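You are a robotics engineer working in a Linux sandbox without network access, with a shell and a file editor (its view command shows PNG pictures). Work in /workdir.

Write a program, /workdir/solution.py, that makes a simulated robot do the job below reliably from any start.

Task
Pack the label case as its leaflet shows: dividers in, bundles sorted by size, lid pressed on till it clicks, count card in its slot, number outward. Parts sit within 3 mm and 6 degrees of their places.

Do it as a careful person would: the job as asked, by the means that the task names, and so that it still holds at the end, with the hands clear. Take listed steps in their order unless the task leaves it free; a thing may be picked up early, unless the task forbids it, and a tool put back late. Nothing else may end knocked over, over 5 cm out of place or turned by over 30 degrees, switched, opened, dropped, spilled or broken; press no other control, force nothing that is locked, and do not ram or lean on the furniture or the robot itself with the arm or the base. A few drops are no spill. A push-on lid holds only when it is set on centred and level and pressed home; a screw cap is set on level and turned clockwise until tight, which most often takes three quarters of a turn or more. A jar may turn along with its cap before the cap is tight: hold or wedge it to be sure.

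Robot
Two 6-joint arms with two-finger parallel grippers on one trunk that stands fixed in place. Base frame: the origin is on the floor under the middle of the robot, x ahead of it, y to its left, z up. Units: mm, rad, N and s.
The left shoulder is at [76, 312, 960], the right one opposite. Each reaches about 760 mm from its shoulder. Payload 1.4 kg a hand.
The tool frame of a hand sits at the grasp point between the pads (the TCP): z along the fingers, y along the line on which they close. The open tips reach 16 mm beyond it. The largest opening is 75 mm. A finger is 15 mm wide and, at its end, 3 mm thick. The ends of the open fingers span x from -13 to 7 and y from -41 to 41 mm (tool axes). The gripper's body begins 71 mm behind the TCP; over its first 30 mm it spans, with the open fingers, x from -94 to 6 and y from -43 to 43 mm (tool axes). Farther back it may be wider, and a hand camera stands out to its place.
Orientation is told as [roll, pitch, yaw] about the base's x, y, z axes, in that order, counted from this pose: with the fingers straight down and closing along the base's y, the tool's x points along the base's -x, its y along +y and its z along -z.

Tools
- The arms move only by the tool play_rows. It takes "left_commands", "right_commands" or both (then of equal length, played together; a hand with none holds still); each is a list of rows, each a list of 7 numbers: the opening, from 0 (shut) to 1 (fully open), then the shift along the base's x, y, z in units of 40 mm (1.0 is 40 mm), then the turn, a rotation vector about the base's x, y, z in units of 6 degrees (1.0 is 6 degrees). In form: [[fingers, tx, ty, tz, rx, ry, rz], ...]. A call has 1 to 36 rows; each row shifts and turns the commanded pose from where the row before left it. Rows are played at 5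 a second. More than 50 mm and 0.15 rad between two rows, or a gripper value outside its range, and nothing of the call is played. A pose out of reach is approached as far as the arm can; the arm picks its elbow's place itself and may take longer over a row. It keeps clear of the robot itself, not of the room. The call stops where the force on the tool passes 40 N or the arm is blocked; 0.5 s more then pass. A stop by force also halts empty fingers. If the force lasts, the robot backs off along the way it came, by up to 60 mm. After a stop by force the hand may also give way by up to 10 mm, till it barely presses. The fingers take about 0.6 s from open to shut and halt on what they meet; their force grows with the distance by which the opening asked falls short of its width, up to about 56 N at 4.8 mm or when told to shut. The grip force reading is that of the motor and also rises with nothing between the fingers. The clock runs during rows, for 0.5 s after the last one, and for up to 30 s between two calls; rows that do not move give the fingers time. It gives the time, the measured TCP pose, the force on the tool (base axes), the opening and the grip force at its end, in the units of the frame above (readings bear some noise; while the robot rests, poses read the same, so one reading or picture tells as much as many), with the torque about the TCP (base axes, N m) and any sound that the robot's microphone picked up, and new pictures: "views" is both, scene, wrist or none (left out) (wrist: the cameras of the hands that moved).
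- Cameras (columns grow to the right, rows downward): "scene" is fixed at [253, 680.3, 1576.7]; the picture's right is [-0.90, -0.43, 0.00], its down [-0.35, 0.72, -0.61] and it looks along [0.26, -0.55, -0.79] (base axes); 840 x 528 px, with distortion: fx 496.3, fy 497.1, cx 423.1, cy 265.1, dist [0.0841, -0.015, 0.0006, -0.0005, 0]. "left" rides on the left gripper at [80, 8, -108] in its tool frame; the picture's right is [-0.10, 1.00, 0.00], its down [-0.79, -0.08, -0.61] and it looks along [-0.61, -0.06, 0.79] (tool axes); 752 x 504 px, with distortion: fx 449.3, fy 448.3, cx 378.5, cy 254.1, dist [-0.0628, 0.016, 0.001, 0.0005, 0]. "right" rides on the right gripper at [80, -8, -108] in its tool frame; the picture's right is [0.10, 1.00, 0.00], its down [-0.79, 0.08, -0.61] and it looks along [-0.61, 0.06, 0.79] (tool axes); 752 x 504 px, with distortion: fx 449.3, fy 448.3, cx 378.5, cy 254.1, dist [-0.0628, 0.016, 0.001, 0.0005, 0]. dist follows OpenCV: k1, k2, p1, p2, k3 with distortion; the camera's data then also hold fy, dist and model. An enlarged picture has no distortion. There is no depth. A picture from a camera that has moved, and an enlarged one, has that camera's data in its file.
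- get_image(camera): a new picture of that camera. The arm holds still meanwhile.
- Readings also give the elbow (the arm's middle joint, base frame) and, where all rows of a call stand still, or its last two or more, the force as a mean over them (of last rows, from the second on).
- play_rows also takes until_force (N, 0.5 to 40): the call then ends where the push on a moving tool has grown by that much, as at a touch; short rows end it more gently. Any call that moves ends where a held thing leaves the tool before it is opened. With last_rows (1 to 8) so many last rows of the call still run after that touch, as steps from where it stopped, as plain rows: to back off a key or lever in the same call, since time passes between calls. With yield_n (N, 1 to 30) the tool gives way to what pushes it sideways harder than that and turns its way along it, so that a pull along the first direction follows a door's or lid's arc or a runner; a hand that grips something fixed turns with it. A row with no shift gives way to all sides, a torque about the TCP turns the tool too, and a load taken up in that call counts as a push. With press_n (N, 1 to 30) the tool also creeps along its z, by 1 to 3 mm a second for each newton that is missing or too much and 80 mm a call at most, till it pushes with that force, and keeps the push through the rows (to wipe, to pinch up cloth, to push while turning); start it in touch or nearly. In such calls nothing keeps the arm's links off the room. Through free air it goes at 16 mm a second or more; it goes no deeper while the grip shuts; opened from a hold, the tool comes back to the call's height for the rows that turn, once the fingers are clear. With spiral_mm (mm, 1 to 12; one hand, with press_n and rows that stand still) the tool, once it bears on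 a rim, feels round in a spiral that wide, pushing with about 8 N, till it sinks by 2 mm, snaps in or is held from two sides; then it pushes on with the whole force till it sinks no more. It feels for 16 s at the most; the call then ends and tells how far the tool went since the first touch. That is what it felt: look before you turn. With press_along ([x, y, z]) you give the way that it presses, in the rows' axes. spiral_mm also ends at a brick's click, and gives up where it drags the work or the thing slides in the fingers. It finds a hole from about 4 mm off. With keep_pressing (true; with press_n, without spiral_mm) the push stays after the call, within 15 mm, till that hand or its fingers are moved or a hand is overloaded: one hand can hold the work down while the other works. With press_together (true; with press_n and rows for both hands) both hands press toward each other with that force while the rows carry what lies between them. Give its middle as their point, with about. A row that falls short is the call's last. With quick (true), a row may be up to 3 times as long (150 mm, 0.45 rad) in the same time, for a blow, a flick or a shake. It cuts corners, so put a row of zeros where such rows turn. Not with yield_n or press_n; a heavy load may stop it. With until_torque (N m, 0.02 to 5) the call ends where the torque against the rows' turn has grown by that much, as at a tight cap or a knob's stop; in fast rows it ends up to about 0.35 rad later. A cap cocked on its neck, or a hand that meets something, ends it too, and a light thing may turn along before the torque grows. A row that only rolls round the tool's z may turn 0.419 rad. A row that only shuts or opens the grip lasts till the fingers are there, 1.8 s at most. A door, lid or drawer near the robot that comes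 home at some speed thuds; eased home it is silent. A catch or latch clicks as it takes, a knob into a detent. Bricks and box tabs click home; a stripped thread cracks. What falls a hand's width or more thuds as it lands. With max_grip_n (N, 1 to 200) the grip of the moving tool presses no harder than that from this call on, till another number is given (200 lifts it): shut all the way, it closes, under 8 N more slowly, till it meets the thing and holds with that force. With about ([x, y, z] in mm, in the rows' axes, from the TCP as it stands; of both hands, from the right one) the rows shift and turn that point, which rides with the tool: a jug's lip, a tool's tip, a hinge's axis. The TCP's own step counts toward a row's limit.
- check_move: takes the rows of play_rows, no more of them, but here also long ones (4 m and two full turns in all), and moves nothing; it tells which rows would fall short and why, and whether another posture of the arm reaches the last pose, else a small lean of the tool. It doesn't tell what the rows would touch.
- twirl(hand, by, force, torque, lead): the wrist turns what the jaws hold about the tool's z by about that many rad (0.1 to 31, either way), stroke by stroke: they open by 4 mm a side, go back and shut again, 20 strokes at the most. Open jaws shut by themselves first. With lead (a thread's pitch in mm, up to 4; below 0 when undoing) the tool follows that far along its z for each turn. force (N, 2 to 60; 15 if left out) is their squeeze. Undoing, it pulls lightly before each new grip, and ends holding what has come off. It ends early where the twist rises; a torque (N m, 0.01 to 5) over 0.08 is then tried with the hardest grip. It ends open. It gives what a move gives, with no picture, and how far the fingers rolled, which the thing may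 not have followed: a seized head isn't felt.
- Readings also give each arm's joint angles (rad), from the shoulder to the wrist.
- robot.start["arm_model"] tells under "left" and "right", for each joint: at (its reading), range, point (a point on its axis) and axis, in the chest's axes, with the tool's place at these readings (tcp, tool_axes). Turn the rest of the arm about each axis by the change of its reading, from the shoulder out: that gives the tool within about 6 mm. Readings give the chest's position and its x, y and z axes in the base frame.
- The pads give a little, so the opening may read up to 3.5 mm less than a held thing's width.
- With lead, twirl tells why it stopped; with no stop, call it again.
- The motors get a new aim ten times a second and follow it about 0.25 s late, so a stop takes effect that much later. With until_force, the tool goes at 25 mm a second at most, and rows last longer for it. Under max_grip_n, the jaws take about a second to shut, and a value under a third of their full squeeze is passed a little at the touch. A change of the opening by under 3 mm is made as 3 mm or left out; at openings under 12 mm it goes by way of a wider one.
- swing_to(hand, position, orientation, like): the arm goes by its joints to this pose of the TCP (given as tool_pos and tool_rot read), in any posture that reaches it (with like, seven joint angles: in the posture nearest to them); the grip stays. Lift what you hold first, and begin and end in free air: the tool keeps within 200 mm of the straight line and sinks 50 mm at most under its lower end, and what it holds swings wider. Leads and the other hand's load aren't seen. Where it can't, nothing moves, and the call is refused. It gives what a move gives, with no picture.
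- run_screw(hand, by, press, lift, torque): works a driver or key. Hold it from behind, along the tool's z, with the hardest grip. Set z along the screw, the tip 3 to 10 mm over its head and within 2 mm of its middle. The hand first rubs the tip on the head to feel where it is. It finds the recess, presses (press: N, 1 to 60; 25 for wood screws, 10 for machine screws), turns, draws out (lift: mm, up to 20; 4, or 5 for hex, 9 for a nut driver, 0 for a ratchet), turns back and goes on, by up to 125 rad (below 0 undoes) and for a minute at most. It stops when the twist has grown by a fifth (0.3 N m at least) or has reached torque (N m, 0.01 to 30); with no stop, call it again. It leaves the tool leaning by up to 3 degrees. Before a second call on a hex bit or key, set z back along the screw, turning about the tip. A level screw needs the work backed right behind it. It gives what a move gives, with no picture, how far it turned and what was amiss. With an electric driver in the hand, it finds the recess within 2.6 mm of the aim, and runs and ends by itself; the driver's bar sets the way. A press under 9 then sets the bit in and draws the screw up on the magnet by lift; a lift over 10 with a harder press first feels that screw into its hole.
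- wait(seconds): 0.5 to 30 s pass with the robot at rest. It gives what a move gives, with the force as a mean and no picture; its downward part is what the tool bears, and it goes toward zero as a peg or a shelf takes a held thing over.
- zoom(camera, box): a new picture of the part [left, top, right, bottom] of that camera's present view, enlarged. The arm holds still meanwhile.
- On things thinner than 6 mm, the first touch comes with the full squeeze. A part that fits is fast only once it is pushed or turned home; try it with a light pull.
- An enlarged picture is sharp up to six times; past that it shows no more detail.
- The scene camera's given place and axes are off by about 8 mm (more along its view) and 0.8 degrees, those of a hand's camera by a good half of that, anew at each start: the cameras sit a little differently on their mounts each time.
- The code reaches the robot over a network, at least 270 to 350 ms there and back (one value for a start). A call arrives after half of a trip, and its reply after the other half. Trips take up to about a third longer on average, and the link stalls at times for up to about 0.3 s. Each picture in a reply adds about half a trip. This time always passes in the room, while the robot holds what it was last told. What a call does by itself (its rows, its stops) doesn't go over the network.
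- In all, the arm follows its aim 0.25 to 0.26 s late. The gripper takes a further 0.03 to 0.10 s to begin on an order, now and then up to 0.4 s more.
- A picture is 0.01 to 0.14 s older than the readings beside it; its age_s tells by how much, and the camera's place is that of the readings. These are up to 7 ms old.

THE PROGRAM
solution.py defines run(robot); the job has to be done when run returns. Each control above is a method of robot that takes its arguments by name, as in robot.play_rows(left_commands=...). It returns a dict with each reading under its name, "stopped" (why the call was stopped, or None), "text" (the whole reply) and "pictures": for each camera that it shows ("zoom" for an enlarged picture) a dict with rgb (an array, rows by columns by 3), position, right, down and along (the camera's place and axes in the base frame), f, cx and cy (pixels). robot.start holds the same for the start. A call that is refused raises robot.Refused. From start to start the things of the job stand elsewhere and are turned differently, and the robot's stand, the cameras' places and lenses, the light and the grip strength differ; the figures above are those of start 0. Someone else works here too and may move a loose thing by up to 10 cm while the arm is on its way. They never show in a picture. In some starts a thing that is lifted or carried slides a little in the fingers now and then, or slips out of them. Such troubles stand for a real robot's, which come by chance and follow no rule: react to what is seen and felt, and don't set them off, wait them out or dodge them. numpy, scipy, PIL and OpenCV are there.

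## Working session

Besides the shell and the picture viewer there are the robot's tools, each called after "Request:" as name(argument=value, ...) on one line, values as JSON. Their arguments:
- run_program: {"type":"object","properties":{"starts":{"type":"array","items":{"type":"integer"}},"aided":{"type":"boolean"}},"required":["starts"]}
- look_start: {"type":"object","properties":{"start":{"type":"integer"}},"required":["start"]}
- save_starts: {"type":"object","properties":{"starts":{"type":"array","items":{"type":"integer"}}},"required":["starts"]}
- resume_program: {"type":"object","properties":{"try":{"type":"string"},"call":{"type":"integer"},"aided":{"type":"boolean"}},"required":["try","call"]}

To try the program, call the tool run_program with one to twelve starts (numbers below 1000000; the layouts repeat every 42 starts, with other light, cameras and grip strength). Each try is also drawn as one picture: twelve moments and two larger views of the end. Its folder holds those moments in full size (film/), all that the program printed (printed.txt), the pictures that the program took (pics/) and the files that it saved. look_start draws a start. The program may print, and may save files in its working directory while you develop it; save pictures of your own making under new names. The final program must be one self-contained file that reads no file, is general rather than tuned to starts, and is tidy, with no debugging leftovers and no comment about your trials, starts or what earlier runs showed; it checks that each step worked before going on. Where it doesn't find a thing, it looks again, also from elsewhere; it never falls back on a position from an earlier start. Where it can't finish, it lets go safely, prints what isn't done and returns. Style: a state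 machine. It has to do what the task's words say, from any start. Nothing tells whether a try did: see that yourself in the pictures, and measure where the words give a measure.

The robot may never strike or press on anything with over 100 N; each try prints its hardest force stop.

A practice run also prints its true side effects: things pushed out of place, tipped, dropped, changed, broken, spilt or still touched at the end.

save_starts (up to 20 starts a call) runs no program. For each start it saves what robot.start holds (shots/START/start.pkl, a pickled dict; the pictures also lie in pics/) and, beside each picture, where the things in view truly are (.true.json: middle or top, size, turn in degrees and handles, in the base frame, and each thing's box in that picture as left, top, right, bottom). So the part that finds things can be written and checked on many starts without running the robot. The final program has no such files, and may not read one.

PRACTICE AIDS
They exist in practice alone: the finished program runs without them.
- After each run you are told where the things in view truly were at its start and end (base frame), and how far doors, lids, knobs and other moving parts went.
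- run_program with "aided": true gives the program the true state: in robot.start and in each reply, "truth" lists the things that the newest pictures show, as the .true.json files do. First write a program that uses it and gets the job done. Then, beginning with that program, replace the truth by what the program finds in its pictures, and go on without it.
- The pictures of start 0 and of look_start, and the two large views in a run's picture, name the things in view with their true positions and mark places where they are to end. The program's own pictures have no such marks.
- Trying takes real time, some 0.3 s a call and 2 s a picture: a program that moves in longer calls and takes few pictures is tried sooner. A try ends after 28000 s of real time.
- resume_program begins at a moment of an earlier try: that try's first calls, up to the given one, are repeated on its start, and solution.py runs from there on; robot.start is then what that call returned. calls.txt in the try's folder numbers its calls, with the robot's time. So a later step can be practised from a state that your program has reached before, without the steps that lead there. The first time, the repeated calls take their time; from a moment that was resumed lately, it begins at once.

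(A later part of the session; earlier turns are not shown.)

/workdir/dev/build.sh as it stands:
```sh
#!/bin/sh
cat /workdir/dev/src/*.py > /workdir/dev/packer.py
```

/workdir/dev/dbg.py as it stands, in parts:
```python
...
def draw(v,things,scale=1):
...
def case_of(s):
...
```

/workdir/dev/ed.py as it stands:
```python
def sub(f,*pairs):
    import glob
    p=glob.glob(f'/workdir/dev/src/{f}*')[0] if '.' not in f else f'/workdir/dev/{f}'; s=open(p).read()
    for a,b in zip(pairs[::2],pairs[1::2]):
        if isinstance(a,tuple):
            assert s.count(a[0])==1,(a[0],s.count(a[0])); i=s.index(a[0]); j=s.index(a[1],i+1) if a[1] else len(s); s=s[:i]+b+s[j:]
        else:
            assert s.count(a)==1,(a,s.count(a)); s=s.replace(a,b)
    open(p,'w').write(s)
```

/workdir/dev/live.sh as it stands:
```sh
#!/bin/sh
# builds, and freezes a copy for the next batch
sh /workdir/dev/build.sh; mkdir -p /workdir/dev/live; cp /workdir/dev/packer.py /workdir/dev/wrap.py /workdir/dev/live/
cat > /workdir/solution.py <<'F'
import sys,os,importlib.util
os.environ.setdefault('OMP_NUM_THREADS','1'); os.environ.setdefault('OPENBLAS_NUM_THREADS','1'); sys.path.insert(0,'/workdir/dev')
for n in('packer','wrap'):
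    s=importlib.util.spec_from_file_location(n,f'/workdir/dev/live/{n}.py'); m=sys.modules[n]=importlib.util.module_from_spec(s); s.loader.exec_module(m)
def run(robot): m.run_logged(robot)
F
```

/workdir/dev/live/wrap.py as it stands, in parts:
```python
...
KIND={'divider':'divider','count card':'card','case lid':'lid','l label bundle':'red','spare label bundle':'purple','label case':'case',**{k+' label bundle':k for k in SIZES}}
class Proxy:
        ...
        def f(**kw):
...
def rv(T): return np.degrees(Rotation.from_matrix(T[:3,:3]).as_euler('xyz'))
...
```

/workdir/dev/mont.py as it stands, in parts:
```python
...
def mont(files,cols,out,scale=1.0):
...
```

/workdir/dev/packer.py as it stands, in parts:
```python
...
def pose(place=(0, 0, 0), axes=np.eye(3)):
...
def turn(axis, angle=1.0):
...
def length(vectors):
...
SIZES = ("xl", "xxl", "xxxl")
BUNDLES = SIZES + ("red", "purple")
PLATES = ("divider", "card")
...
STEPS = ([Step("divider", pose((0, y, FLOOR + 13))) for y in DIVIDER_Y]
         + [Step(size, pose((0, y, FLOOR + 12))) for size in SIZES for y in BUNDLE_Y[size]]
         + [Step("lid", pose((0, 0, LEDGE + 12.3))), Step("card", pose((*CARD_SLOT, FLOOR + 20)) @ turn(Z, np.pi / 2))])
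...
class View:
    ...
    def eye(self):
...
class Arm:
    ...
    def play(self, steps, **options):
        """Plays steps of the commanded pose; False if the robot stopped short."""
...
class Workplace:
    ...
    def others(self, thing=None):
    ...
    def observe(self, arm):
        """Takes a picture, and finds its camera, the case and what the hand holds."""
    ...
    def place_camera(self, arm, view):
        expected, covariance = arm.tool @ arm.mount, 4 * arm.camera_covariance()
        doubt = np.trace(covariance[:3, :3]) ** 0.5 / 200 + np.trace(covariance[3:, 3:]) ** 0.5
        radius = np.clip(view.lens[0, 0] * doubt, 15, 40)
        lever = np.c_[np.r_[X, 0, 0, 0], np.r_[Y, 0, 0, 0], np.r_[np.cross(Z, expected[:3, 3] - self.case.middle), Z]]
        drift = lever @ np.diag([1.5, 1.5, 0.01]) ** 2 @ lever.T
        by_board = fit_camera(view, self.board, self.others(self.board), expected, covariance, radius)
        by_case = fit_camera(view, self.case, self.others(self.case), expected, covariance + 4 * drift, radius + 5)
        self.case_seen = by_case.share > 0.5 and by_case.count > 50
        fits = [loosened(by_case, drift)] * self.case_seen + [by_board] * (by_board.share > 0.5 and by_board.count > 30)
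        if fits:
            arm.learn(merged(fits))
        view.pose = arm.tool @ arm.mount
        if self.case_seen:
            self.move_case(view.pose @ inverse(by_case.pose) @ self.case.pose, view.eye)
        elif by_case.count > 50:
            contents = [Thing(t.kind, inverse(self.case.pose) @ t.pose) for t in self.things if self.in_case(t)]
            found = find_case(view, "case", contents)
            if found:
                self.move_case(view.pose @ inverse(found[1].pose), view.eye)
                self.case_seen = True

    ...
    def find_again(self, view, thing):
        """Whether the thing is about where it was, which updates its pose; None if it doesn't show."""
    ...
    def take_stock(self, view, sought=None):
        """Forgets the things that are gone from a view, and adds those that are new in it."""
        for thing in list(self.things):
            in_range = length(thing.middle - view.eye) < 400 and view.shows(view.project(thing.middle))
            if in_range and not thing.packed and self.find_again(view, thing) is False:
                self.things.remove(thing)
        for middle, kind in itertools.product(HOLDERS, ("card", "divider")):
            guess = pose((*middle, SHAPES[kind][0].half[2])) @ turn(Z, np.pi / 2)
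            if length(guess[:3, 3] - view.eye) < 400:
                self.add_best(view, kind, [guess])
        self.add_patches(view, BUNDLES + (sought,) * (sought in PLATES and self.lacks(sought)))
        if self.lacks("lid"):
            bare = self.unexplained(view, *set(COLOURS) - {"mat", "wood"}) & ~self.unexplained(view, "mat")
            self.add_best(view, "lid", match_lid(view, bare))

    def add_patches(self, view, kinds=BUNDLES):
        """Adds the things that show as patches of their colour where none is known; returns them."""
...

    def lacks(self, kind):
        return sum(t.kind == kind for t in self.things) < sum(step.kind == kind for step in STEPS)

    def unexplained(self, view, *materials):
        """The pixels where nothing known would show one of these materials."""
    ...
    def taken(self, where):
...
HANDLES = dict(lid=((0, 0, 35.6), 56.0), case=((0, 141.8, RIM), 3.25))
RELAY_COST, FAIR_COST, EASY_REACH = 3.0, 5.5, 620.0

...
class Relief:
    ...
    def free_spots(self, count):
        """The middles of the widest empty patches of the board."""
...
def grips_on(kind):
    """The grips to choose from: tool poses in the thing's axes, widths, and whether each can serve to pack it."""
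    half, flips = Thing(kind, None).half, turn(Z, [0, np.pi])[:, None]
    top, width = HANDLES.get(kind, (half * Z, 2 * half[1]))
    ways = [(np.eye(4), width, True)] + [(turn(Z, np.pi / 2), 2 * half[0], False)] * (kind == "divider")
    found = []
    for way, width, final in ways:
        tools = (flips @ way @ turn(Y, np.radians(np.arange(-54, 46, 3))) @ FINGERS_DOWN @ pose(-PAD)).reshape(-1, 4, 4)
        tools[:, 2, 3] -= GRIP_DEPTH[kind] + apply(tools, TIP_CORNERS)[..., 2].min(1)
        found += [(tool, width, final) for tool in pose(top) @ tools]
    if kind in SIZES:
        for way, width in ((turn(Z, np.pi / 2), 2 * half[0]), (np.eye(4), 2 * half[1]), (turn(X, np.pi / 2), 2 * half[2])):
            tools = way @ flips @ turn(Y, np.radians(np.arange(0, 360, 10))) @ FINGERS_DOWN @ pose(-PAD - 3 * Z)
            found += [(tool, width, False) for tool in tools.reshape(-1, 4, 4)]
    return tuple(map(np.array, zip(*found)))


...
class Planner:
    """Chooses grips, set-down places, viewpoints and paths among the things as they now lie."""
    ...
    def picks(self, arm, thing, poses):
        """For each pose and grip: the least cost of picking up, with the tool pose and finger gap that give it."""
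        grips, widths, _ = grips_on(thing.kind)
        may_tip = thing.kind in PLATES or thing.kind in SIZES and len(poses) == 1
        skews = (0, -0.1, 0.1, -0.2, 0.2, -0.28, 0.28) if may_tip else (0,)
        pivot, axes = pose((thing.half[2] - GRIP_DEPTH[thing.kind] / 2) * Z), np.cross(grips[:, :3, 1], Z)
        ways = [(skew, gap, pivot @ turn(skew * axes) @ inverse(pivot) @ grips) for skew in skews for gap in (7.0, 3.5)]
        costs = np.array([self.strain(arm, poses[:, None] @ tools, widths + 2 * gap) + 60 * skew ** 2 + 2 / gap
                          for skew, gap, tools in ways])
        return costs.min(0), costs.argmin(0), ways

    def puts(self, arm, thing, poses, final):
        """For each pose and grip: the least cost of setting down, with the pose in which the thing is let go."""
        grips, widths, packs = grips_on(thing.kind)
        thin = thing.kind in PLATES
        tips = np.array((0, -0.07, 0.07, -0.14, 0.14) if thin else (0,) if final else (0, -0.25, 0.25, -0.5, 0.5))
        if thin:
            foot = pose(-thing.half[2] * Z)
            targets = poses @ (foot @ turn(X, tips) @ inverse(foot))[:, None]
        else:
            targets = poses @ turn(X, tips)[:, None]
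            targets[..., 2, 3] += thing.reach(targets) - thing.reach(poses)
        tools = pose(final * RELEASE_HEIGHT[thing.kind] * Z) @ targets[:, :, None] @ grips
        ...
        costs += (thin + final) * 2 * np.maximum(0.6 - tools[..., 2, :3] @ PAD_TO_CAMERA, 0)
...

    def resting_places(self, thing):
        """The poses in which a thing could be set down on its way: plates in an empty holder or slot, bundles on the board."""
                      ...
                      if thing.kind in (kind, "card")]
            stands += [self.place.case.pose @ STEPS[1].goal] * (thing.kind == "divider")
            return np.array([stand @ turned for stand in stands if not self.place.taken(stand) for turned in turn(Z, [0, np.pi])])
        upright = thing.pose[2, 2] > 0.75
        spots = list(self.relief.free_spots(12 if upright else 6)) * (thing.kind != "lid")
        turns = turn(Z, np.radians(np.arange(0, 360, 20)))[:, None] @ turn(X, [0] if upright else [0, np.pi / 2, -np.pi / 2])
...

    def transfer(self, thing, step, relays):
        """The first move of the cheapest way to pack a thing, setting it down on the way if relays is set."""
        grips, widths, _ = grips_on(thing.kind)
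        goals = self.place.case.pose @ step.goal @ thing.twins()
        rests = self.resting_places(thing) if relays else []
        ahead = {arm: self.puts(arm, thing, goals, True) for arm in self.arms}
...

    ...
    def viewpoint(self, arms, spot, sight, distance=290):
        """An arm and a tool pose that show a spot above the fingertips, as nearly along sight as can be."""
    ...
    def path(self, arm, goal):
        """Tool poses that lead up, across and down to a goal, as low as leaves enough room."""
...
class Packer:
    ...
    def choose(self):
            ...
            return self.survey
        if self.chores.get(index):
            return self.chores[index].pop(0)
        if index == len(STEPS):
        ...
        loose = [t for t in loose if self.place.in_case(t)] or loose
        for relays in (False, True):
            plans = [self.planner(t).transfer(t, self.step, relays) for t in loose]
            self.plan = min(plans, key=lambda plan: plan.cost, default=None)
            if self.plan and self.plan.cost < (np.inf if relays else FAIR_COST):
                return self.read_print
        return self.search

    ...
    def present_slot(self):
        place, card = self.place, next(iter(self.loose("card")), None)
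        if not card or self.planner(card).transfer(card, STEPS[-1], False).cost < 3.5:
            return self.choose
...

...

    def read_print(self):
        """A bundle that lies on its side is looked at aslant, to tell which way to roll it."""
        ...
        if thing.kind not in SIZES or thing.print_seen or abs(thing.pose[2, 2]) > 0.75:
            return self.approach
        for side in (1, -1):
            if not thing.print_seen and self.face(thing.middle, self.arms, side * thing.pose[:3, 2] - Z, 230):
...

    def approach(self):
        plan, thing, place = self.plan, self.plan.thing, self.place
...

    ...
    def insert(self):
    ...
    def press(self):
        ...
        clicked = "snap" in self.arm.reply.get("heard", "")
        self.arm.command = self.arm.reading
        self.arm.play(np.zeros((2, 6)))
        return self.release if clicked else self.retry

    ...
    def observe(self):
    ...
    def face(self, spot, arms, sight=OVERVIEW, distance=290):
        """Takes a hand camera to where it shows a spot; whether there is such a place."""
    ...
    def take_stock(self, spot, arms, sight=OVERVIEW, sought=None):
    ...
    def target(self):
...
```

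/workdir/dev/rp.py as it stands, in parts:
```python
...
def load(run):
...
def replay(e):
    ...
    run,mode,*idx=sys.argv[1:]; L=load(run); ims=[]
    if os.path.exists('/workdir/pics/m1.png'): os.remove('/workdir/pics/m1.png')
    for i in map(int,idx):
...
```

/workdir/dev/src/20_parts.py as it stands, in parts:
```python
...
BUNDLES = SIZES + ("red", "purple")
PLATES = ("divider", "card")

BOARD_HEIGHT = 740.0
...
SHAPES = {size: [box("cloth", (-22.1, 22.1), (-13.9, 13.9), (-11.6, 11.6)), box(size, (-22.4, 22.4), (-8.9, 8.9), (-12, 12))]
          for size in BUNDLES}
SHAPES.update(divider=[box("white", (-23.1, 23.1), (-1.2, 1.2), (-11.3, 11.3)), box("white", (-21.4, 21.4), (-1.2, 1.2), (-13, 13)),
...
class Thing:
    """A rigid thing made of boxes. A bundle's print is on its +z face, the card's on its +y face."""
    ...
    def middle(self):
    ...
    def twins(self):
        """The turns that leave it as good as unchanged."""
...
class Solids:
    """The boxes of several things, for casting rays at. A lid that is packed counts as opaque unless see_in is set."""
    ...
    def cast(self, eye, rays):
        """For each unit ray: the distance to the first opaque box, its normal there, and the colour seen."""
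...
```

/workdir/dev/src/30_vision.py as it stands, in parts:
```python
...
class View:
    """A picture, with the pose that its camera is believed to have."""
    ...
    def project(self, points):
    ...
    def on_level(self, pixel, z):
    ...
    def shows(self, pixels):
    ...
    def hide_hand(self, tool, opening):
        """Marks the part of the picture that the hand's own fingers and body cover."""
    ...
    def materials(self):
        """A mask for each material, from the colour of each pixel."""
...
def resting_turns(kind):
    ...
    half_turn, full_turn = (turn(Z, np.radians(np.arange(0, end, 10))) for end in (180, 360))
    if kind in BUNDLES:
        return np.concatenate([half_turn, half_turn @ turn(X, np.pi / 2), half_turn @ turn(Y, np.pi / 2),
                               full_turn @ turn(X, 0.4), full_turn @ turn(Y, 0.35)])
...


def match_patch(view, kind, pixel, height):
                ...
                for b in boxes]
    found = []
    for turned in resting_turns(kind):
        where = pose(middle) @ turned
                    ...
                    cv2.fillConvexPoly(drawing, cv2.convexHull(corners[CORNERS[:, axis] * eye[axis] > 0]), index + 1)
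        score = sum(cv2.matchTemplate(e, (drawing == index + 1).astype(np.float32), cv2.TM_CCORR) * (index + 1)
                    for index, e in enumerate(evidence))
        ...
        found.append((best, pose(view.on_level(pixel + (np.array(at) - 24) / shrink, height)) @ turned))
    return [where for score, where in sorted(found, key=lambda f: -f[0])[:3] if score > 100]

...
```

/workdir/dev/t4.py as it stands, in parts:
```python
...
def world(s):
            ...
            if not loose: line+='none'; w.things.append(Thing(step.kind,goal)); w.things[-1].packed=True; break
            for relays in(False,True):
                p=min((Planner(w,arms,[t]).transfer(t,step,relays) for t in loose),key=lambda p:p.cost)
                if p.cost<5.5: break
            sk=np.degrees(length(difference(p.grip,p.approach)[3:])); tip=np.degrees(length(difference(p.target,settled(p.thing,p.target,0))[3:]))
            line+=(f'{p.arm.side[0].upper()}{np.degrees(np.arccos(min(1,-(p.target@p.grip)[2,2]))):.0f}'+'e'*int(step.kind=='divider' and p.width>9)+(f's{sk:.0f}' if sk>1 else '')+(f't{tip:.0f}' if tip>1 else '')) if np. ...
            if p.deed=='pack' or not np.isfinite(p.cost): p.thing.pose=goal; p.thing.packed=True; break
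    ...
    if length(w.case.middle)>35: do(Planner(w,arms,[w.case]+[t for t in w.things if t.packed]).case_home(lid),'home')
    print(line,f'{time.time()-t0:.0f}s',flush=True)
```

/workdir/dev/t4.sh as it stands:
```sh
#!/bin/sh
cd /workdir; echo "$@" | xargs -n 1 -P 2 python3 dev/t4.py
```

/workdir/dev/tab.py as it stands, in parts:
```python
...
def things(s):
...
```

```bash
cd /workdir/dev && python3 - <<'F'
from ed import sub
sub('20','''          for size in BUNDLES}''','''          for size in BUNDLES + (UNKNOWN,)}''',
'PLATES = ("divider", "card")\n','UNKNOWN = "cloth"  # A bundle that lies so that its coloured band doesn\'t show.\nPLATES = ("divider", "card")\n')
sub('30','''    if kind in BUNDLES:
        return np.concatenate([half_turn, half''','''    if kind == UNKNOWN:
        return half_turn @ turn(X, np.pi / 2)
    if kind in BUNDLES:
        return np.concatenate([half_turn, half''',
('        score = sum(cv2.matchTemplate(e, (drawing','    return [where for score, where in sorted(found, key=lambda f: -f[0])[:3]'),
'''        scores = [cv2.matchTemplate(e, (drawing == index + 1).astype(np.float32), cv2.TM_CCORR) * (index + 1)
                  for index, e in enumerate(evidence)]
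        _, best, _, at = cv2.minMaxLoc(sum(scores) * (scores[0] > 0))
        found.append((best, pose(view.on_level(pixel + (np.array(at) - 24) / shrink, height)) @ turned))
''')
sub('50','by_case.share > 0.5 and by_case.count > 50','by_case.share > 0.5 and by_case.count > 25',
'BUNDLES + (sought,) * (sought','BUNDLES + (UNKNOWN,) + (sought,) * (sought')
sub('60','''    ways = [(np.eye(4), width, True)] + [(turn(Z, np.pi / 2), 2 * half[0], False)] * (kind == "divider")
    found = []
    for way, width, final in ways:''','''    found = []
    for way, width in [(np.eye(4), width)] + [(turn(Z, np.pi / 2), 2 * half[0])] * (kind == "divider"):''',
'found += [(tool, width, final) for tool in pose(top) @ tools]','found += [(tool, width, True) for tool in pose(top) @ tools]',
('        may_tip = thing.kind in PLATES or','        pivot, axes'),'''        thin = thing.kind in PLATES
        skews = SKEWS if thin else SKEWS[:7] if thing.kind in SIZES and len(poses) == 1 else SKEWS[:1]
''',
'''        return costs.min(0), costs.argmin(0), ways''','''        return costs.min(0) + EDGE_GRIP_COST * thin * (widths > 10), costs.argmin(0), ways''',
'''            stands += [self.place.case.pose @ STEPS[1].goal] * (thing.kind == "divider")
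''','''            stands += [self.place.case.pose @ STEPS[1].goal] * (step is STEPS[0])
''','def resting_places(self, thing):','def resting_places(self, thing, step):','self.resting_places(thing) if','self.resting_places(thing, step) if',
'RELAY_COST, FAIR_COST, EASY_REACH = 3.0, 5.5, 620.0','''RELAY_COST, EDGE_GRIP_COST, FAIR_COST, EASY_REACH = 3.0, 5.0, 5.5, 620.0
# By how much the pads may be askew to a thing that they close on, when it can't be reached squarely.
SKEWS = (0, -0.1, 0.1, -0.2, 0.2, -0.28, 0.28, -0.35, 0.35)''')
sub('70','''        if self.chores.get(index):
''','''        if self.place.unread():
            return self.identify
        if self.chores.get(index):
''','                return self.read_print\n','                return self.approach\n',
('    def read_print(self):','    def approach(self):'),'''    def identify(self):
        """A bundle that lies on its side is looked at aslant, to tell its size and which way to roll it."""
        place, thing = self.place, self.place.unread()[0]
        for sight in (thing.pose[:3, 2] - Z, -thing.pose[:3, 2] - Z):
            if not thing.print_seen and self.face(thing.middle, self.arms, sight, 230):
                view = self.observe()
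                if thing.kind == UNKNOWN:
                    place.things.remove(thing)
                    place.add_patches(view)
                    if place.taken(thing.pose) or place.find_again(view, thing) is False:
                        break
                    place.things.append(thing)
                place.find_again(view, thing)
        thing.print_seen = True
        return self.choose

''',
'''        self.arm.command = self.arm.reading
        self.arm.play(np.zeros((2, 6)))
''','''        self.arm.play(np.zeros((12, 6)), press_n=1, press_along=[0, 0, -1])
        self.arm.command = self.arm.reading
''')
sub('50','''    def lacks(self, kind):''','''    def unread(self):
        """The bundles on their sides whose print hasn't been looked for."""
        return [t for t in self.things if t.kind in SIZES + (UNKNOWN,) and not t.print_seen and abs(t.pose[2, 2]) < 0.75]

    def lacks(self, kind):''')
F
sh build.sh; cat > c2.py <<'F'
# replays take_stock on logged survey/search looks
from rp import *
for run in sys.argv[1:]:
    L=load(run.replace('_','_start')); out=[]; t0=time.time(); n=0
    for i,e in enumerate(L):
        if e['st'] in('survey','search'):
            w,a,v=replay(e); old=list(w.things); w.take_stock(v); n+=1
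            for t in w.things:
                if t not in old:
                    c=[(length(np.array(u['centre'])-e['W']-t.middle-12*Z*(t.kind=='lid')),u['name']) for u in e['truth'] or []] if e['W'] is not None else [(0,'?')]
                    d,name=min(c,default=(99,'none'))
                    if t.kind=='cloth' or (name!='?' and (d>4 or KIND.get(name)!=t.kind)): out.append(f'{i}:{t.kind}@{t.middle.round()} {name} {d:.0f}')
    print(run,n,f'{time.time()-t0:.0f}s',' | '.join(out),flush=True)
F
python3 c2.py 019_95 019_67 019_76 017_49 017_53 017_60 > /tmp/a.txt 2>&1 & python3 c2.py 019_42 019_44 017_62 017_64 017_65 017_66 017_68 2>&1 | cut -c1-400; wait; cut -c1-400 /tmp/a.txt
```

```text
019_42 7 9s 
019_44 23 26s 
017_62 7 13s 
017_64 7 14s 
017_65 8 12s 
017_66 7 10s 
017_68 7 11s 
019_95 25 28s 44:cloth@[-338. -196.   10.] xl label bundle 80 | 44:cloth@[-285. -256.   10.] xl label bundle 6 | 47:cloth@[-332.  175.   10.] xxxl label bundle 96
019_67 7 12s 
019_76 7 13s 
017_49 8 11s 
017_53 11 13s 
017_60 10 12s 
```

```bash
cd /workdir/dev && cat > c3.py <<'F'
from rp import *
ims=[]
for s in sys.argv[2:]:
    r,i=s.split(':'); w,a,v=replay(load(r.replace('_','_start'))[int(i)]); w.take_stock(v,sys.argv[1] if sys.argv[1] in PLATES else None)
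    im=draw(v,w.others(),.8); mt=SHAPES[sys.argv[1]][-1].material; m=(v.materials[mt]&w.unexplained(v,mt)).astype(np.uint8)*255
    ims+=[im,cv2.cvtColor(cv2.resize(m,im.shape[1::-1]),cv2.COLOR_GRAY2BGR)]
mont(ims,2,'/workdir/pics/m1.png')
F
python3 c3.py cloth 019_95:2 019_95:44
```

```text
(no output)
```

View /workdir/pics/m1.png

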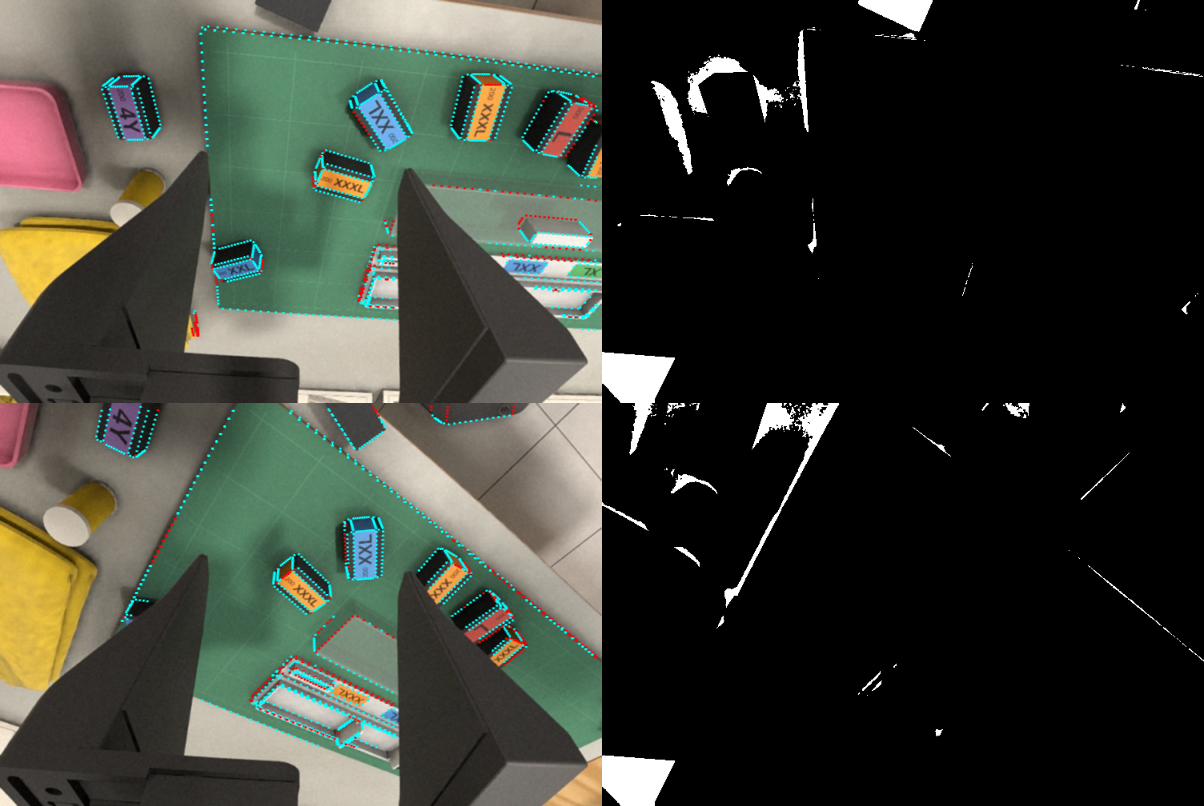

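```bash
cd /workdir/dev && cat > c4.py <<'F'
# survey coverage on truth layouts
from t4 import *
os.chdir('/workdir')
pts=[]
for s in range(42):
    w,arms=world(s); pts+=[t.middle for t in w.things if t.kind in SIZES]
pts=np.array(pts); print(pts.min(0),pts.max(0),np.sort(pts[:,0])[:12].round())
G=np.array([(x,y,10) for x in range(-310,71,20) for y in range(-360,361,20)],float)
for s in map(int,sys.argv[1:]):
    w,arms=world(s); P=Planner(w,arms); seen=np.zeros(len(G),int)
    for a in arms:
        for spot in SURVEY_SPOTS[a.side]:
            f=P.viewpoint([a],(*spot,10),OVERVIEW)
            if not f: print('no view',spot); continue
            v=View(a.robot.start['pictures'][a.side]); v.pose=f[1]@a.mount; v.hide_hand(f[1],75)
            ok=np.ones(len(G),bool)
            for d in([20,0,0],[-20,0,0],[0,20,0],[0,-20,0]):
                S=G+d-v.eye; ok&=v.shows(v.project(G+d))&(length(S)<450)&(Solids([w.robot]).cast(v.eye,S/length(S)[:,None])[0]>length(S))
            seen+=ok
    print(s,case_of(s)[0,3]-92.6); print('\n'.join(''.join(str(k) if k else '.' for k in row) for row in seen.reshape(20,-1)))
F
python3 c4.py 11 14 5 > /tmp/a.txt; head -1 /tmp/a.txt; tail -n +2 /tmp/a.txt | pr -3 -t -w 120 -l 100
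```

```text
[-284.6 -347.     4. ] [  6.4 316.   12. ] [-285. -284. -283. -283. -280. -278. -277. -276. -274. -272. -272. -271.]
11 485.0				14 385.0				5 585.0
.....................................	.....................................	.....................111.............
.....................................	.....................................	...................111111............
..........111111...112211............	...........11111...111211............	..........11111111112222111..........
111111111123333332222222221111111....	111111111122333332122222221111111....	1111111111222233322222222222111111...
1111112223333333323333333332221111111	1111112223333333323333333332221111111	1111111112233333323333333333321111111
1111112223333333343333333332221111111	1111112223333333343333333332221111111	1111111123333333343333333333331111111
1111122233333333344333333333221111111	1111122233333333344333333333221111111	1111112233333333344332333333321111111
11.1122333323333444323332333322111111	11.11222332133334443233323333221.1111	11.1112333323333444322222333322111111
1...22233321232344432232123332211.111	1...222332111322444322311233322...111	1...11233322333355542221.23322211.111
....2244442222333443221111333322...11	....224444222233344322.11133332....11	....2244443323344555421...222222...11
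11123334432222224555311.11233222....1	11113344432212233554311.11233222....1	11112334443332334554421...222222....1
11123345443223334554331..22322221....	11123345443223333554321..1223222.....	111123344542222345554432111222221....
112244434422233344443331122233321....	112444444422233344543331122323221....	1112234455422223434444422222333321...
1123343333322333444433311222233311111	1123443333322333444433311222223321111	1113344444322223434444322222233311111
.223333332222333454443321222222211111	.223333332222333454433321222222311111	.113334444322223454433322222222211111
.123333322213334455443333222222221111	.123333222213333455443323222222211111	..23333333222224543333332222222221111
1123333222211333443333333322222221111	1123332212212334445443323222222221111	..22222221112223432233321112222211111
11222211111111322212221122111111.1111	1123332212111133332333223322222211111	..222222111112333111112111111111.1111
1122211111111123211121111111111...111	1122211111111122222232221111111...111	.12222211.111122221111.11111111...111
11222111111111121111.1111111111....11	11221111111111121111.111.111111....11	.12222211.11111122111...1111111...111
```

```bash
cd /workdir/dev && python3 - <<'F'
from ed import sub
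sub('70',('SURVEY_SPOTS = ','GRIP_FORCE = '),'''SURVEY_SPOTS = dict(left=[(-15, 190), (-110, 290), (-240, 250), (-235, 70)],
                    right=[(-40, -130), (-90, -280), (-240, -265), (-235, -80)])
''')
F
sh build.sh; python3 c4.py 11 14 5 > /tmp/a.txt; tail -n +2 /tmp/a.txt | pr -3 -t -w 120 -l 100
```

```text
11 485.0				14 385.0				5 585.0
...........1221......1221............	.....................1111............	..........11122.111112222............
..11111111112333222223321111111111...	1111111.....1122222233322111111111...	.1111111111123322222233322111111111..
1111222222233333222233333222222211111	1111222222233322222233333222222211111	1111111111233333222233333332222211111
1111222222233333322333333322222211111	1111222222233333222333333322222211111	1111111122233333322333333333322211111
1111222222333333322333333322222221111	.111222222333333222333333322222221111	1111122222333333322233333333222221111
1.12222222233333323333333322222221111	..12222223233333212333333322222221.11	1.11122223333333332322333323222221111
...22222111233332222333332122222211.1	..122222122233331.223333311122222...1	...12222332333332342222242112222211.1
...2222221112332232223343222333322...	.112222111223332221223342222333321...	...1222232224332233222232121333332...
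..12233332223322232222233222233333111	.122223122234422221222233222233333111	...2333333222422333322222111233333111
1123333222223222222221223222223333211	1233332112224332222221223222223333111	1122333331222233324431222112223333211
1233332221212221232322222222222333211	2233322112213333223322222222222333211	1122333331132332223433222112222333211
1133323332233333223344222112222233111	2233222222233444332343222112222233211	1123333333222333223454443112222232111
1133333333233333324344433222233222111	2233333222233344424344433222232223111	1123334433222333324454444223233333111
.133333332233333354444433312223333321	1233333221233333334444433212223333221	.123344332222333344444444332223333321
.133333322133333354344443322223333321	1233333211133333354444443222223333221	..23333211122232233344444322223333321
.133333322123333232244443122233333321	.133333111123333354344443211122222221	..22222211112222321223332111122222221
1122222111111222212223322211122222221	11222211.1111222222223322111122222221	..22222211111223211122311111122222221
11222211.1111122111222112211122212221	12222211.1111122211222112211122212221	.122222211111132211111211111122212221
1222211111111122111121111111122111221	12222111.1111121111121111111122111221	.22222211.111112221111.11111122111221
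12222111111111121111.1111111222111122	12221111111111121111.111.111222111121	.22222211.11111122111...1111222111222
```

```bash
cd /workdir && sh dev/live.sh && sh dev/t4.sh 0 5 12 2
```

```text
0 535,0: [lid L18 -155,-30,0] [case L30 -45,30,0] d=L30s6t4 d=L21s16 x2=L21 x2=L51 x3=L24 x3=L36 x3=R39s6 x4=R33 x4=R36 x4=R27 x4=R21 l=L30 [turn L30 -120,60,0] c=L18 [home L45 0,0,0] 5s
5 585,100: [lid L15 -161,-30,0] [case L36 -57,20,0] d=L30s16 d=L39eL24s16 x2=L24 x2=L45 x3=L27 x3=L27 x3=R33L51 x4=L33 x4=L36 x4=L39 x4=R42 l=L30 [turn L30 -90,60,-10] c=L0s6 [home L45 0,0,0] 11s
2 535,-100: [lid R6 -146,-10,0] [case L39 -51,60,0] d=L27s6R39 d=L27s16 x2=L27 x2=R48 x3=L30 x3=R33 x3=R10R27 x4=R24 x4=R21 x4=R18 x4=R30s6 l=R27 [turn R30 -90,30,-20] c=L27t4 [home R33 0,-0,0] 12s
12 585,50: [lid L21 -159,-33,2] [case L36 -63,50,0] d=L30s16 d=L39eL24s16 x2=L24 x2=L36 x3=L24 x3=R46t14L51 x3=#FAIL# x4=L33 x4=L36 x4=R0R42 x4=R36s6 l=L30 [turn L30 -90,60,-10] c=L15s6 [home L51 0,0,0] 35s
```

```bash
cd /workdir && cat dev/top.py | head -20; python3 dev/top.py 12; python3 - <<'F'
import sys; sys.path.insert(0,'dev')
from t4 import *
w,arms=world(12)
for t in w.things: print(t.kind,t.middle.round(),rv(t.pose).round(),end='; ')
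F
```

```text
from t4 import *
def top(w,arms=None,label='',k=.5):
    im=np.full((int(520*k),int(900*k),3),200,np.uint8)
    for t in sorted(w.others(),key=lambda t:t.kind!='board'):
        for b in sorted(SHAPES[t.kind],key=lambda b:b.pose[2,3]+b.half[2]):
            c=apply(t.pose@b.pose,CORNERS*b.half); u=np.c_[(470-c[:,1])*k,(130-c[:,0])*k].round().astype(np.int32)
            cv2.fillConvexPoly(im,cv2.convexHull(u),COLOURS[b.material][::-1])
    cv2.putText(im,label,(5,18),0,.55,(0,0,0),1); return im
if __name__=='__main__':
    mont([top(world(s)[0],label=f'{s} {case_of(s)[0,3]-92.6:.0f},{case_of(s)[1,3]:.0f}',k=.4) for s in map(int,sys.argv[1:])],4,'/workdir/pics/m1.png')
divider [ 22. 245.  13.] [ 0.  0. 90.]; divider [-33. 245.  13.] [ 0.  0. 90.]; xxl [-240.  280.   12.] [ 0.  0. 46.]; xxxl [-196.  172.   12.] [ 0.  0. 13.]; xl [-256.  107.   12.] [   0.    0. -143.]; xxxl [-226.   35.   12.] [ 0.  0. -5.]; xxxl [-264. -104.   11.] [ -9. -20.  24.]; xxl [-283. -156.    4.] [90.  0. 64.]; xl [-244. -232.   12.] [  0.   0. -28.]; xxxl [-142. -258.   12.] [ 0.  0. 92.]; xxl [ -52. -233.   12.] [   0.    0. -124.]; card [-88. 245.  20.] [ 0.  0. 90.]; lid [-120.   47.   12.] [   0.    0. -178.]; purple [-193. -378.    2.] [0. 0. 6.]; 
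```

```bash
cd /workdir && python3 - <<'F'
import sys; sys.path.insert(0,'dev')
from t4 import *
w,arms=world(12)
t=[t for t in w.things if t.middle[0]<-280][0]
P=Planner(w,arms,[t]); g,wd,_=grips_on(t.kind)
for a in arms:
    c=P.picks(a,t,t.pose[None])[0][0]
    for W in np.unique(wd): print(a.side,W,np.isfinite(c[wd==W]).sum(),c[wd==W].min())
p=P.transfer(t,STEPS[6],True); print(p.cost,p.width,p.target[:3,3])
print(list(P.relief.free_spots(6)))
w.things=[u for u in w.things if u is t or u.kind not in('xl','xxl')]
[u for u in w.things if u.kind=='lid'][0].pose=pose((-159,-33,12.2)); w.case.pose=pose((-63,50,0))
P=Planner(w,arms,[t]); p=P.transfer(t,STEPS[6],True); print(p.cost,p.width,p.target[:3,3]); print(list(P.relief.free_spots(12)))
for a in arms: print(P.puts(a,t,w.case.pose@STEPS[6].goal@t.twins(),True)[0].min())
F
```

```text
left 24.0 4 1.0682755393432555
left 27.8 0 inf
left 44.8 2 7.049584249236609
right 24.0 6 0.7825612536289697
right 27.8 0 inf
right 44.8 5 1.4432755393432548
8.912451464344286 44.8 [-182.   -165.     15.07]
[array([-182, -165]), array([-124, -168]), array([-159,  255]), array([  16, -264]), array([-204,  -44]), array([  21, -201])]
10.7374829776042 24.0 [-193.   256.    13.9]
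[array([ -29, -209]), array([   3, -164]), array([   5, -253]), array([ -60, -255]), array([-193,  256]), array([ -63, -165]), array([  21, -112]), array([ 22, -57]), array([22, -1]), array([22, 55]), array([ 22, 111]), array([-207, -229])]
0.7215535075258692
inf
```

```bash
cd /workdir && python3 - <<'F'
import sys; sys.path.insert(0,'dev')
from t4 import *
w,arms=world(12)
t=[t for t in w.things if abs(t.middle[0]+52)<2][0]
w.things=[u for u in w.things if u is t or u.kind not in('xl','xxl','divider')]
[u for u in w.things if u.kind=='lid'][0].pose=pose((-159,-33,12.2)); w.case.pose=pose((-63,50,0))
for s in STEPS[:6]: w.things.append(Thing(s.kind,w.case.pose@s.goal))
P=Planner(w,arms,[t]); g,wd,_=grips_on(t.kind)
for a in arms:
    c=P.picks(a,t,t.pose[None])[0][0]
    for W in np.unique(wd): print(a.side,W,np.isfinite(c[wd==W]).sum(),c[wd==W].min())
    print(P.puts(a,t,w.case.pose@STEPS[6].goal@t.twins(),True)[0].min(0)[:68].round(1))
p=P.transfer(t,STEPS[6],True); print(p.cost,p.width,p.target[:3,3])
F
sed -i "s/else '#FAIL#'/else f'#FAIL{p.thing.middle.round()}{rv(p.thing.pose).round()}#'/" dev/t4.py; python3 dev/t4.py 12
```

```text
left 24.0 0 inf
left 27.8 0 inf
left 44.8 0 inf
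[3.5 3.3 3.1 2.9 2.8 2.6 2.4 2.2 2.1 2.5 inf inf inf inf inf inf inf inf inf inf inf inf inf inf inf inf inf inf inf inf inf inf inf inf 3.5 3.3 3.1 2.9 2.8 2.6 2.4 2.2 2.1 2.5 inf inf inf inf inf
 inf inf inf inf inf inf inf inf inf inf inf inf inf inf inf inf inf inf inf]
right 24.0 0 inf
right 27.8 13 0.7424426558620112
right 44.8 3 0.9057322159567679
[inf inf inf inf inf inf inf inf inf inf inf inf inf inf inf inf inf inf inf inf inf inf inf inf inf inf inf inf inf inf inf inf inf inf inf inf inf inf inf inf inf inf inf inf inf inf inf inf inf
 inf inf inf inf inf inf inf inf inf inf inf inf inf inf inf inf inf inf inf]
7.651308044672437 27.8 [-207. -229.   12.]
12 585,50: [lid L21 -159,-33,2] [case L36 -63,50,0] d=L30s16 d=L39eL24s16 x2=L24 x2=L36 x3=L24 x3=R46t14L51 x3=#FAIL[ -52. -233.   12.][   0.    0. -124.]# x4=L33 x4=L36 x4=R0R42 x4=R36s6 l=L30 [turn L30 -90,60,-10] c=L15s6 [home L51 0,0,0] 32s
```

```bash
cd /workdir/dev && python3 - <<'F'
from ed import sub
sub('60','def resting_places(self, thing, step):','def resting_places(self, thing, step, count):',
'free_spots(12 if upright else 6)','free_spots(count if upright else count // 2)',
'''setting it down on the way if relays is set."""''','''with so many places to choose from for setting it down on the way."""''',
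'self.resting_places(thing, step) if','self.resting_places(thing, step, relays) if')
sub('70','''        for relays in (False, True):''','''        for relays, limit in ((0, FAIR_COST), (12, 3 * FAIR_COST), (36, np.inf)):''',
'(np.inf if relays else FAIR_COST)','limit','STEPS[-1], False)','STEPS[-1], 0)')
sub('t4.py','for relays in(False,True):','for relays,lim in((0,5.5),(12,16.5),(36,1e9)):','p.cost<5.5','p.cost<lim')
F
cd ..; sh dev/live.sh; sh dev/t4.sh $(seq 0 41) > /tmp/t4.txt; grep FAIL /tmp/t4.txt; grep -c . /tmp/t4.txt; grep -E '[0-9]e|s(2[0-9]|19)' /tmp/t4.txt | cut -c1-120
```

```text
42
5 585,100: [lid L15 -161,-30,0] [case L36 -57,20,0] d=L30s16 d=L39eL24s16 x2=L24 x2=L45 x3=L27 x3=L27 x3=R33L51 x4=L33 x
12 585,50: [lid L21 -159,-33,2] [case L36 -63,50,0] d=L30s16 d=L39eL24s16 x2=L24 x2=L36 x3=L24 x3=R46t14L51 x3=R33L30 x4
```

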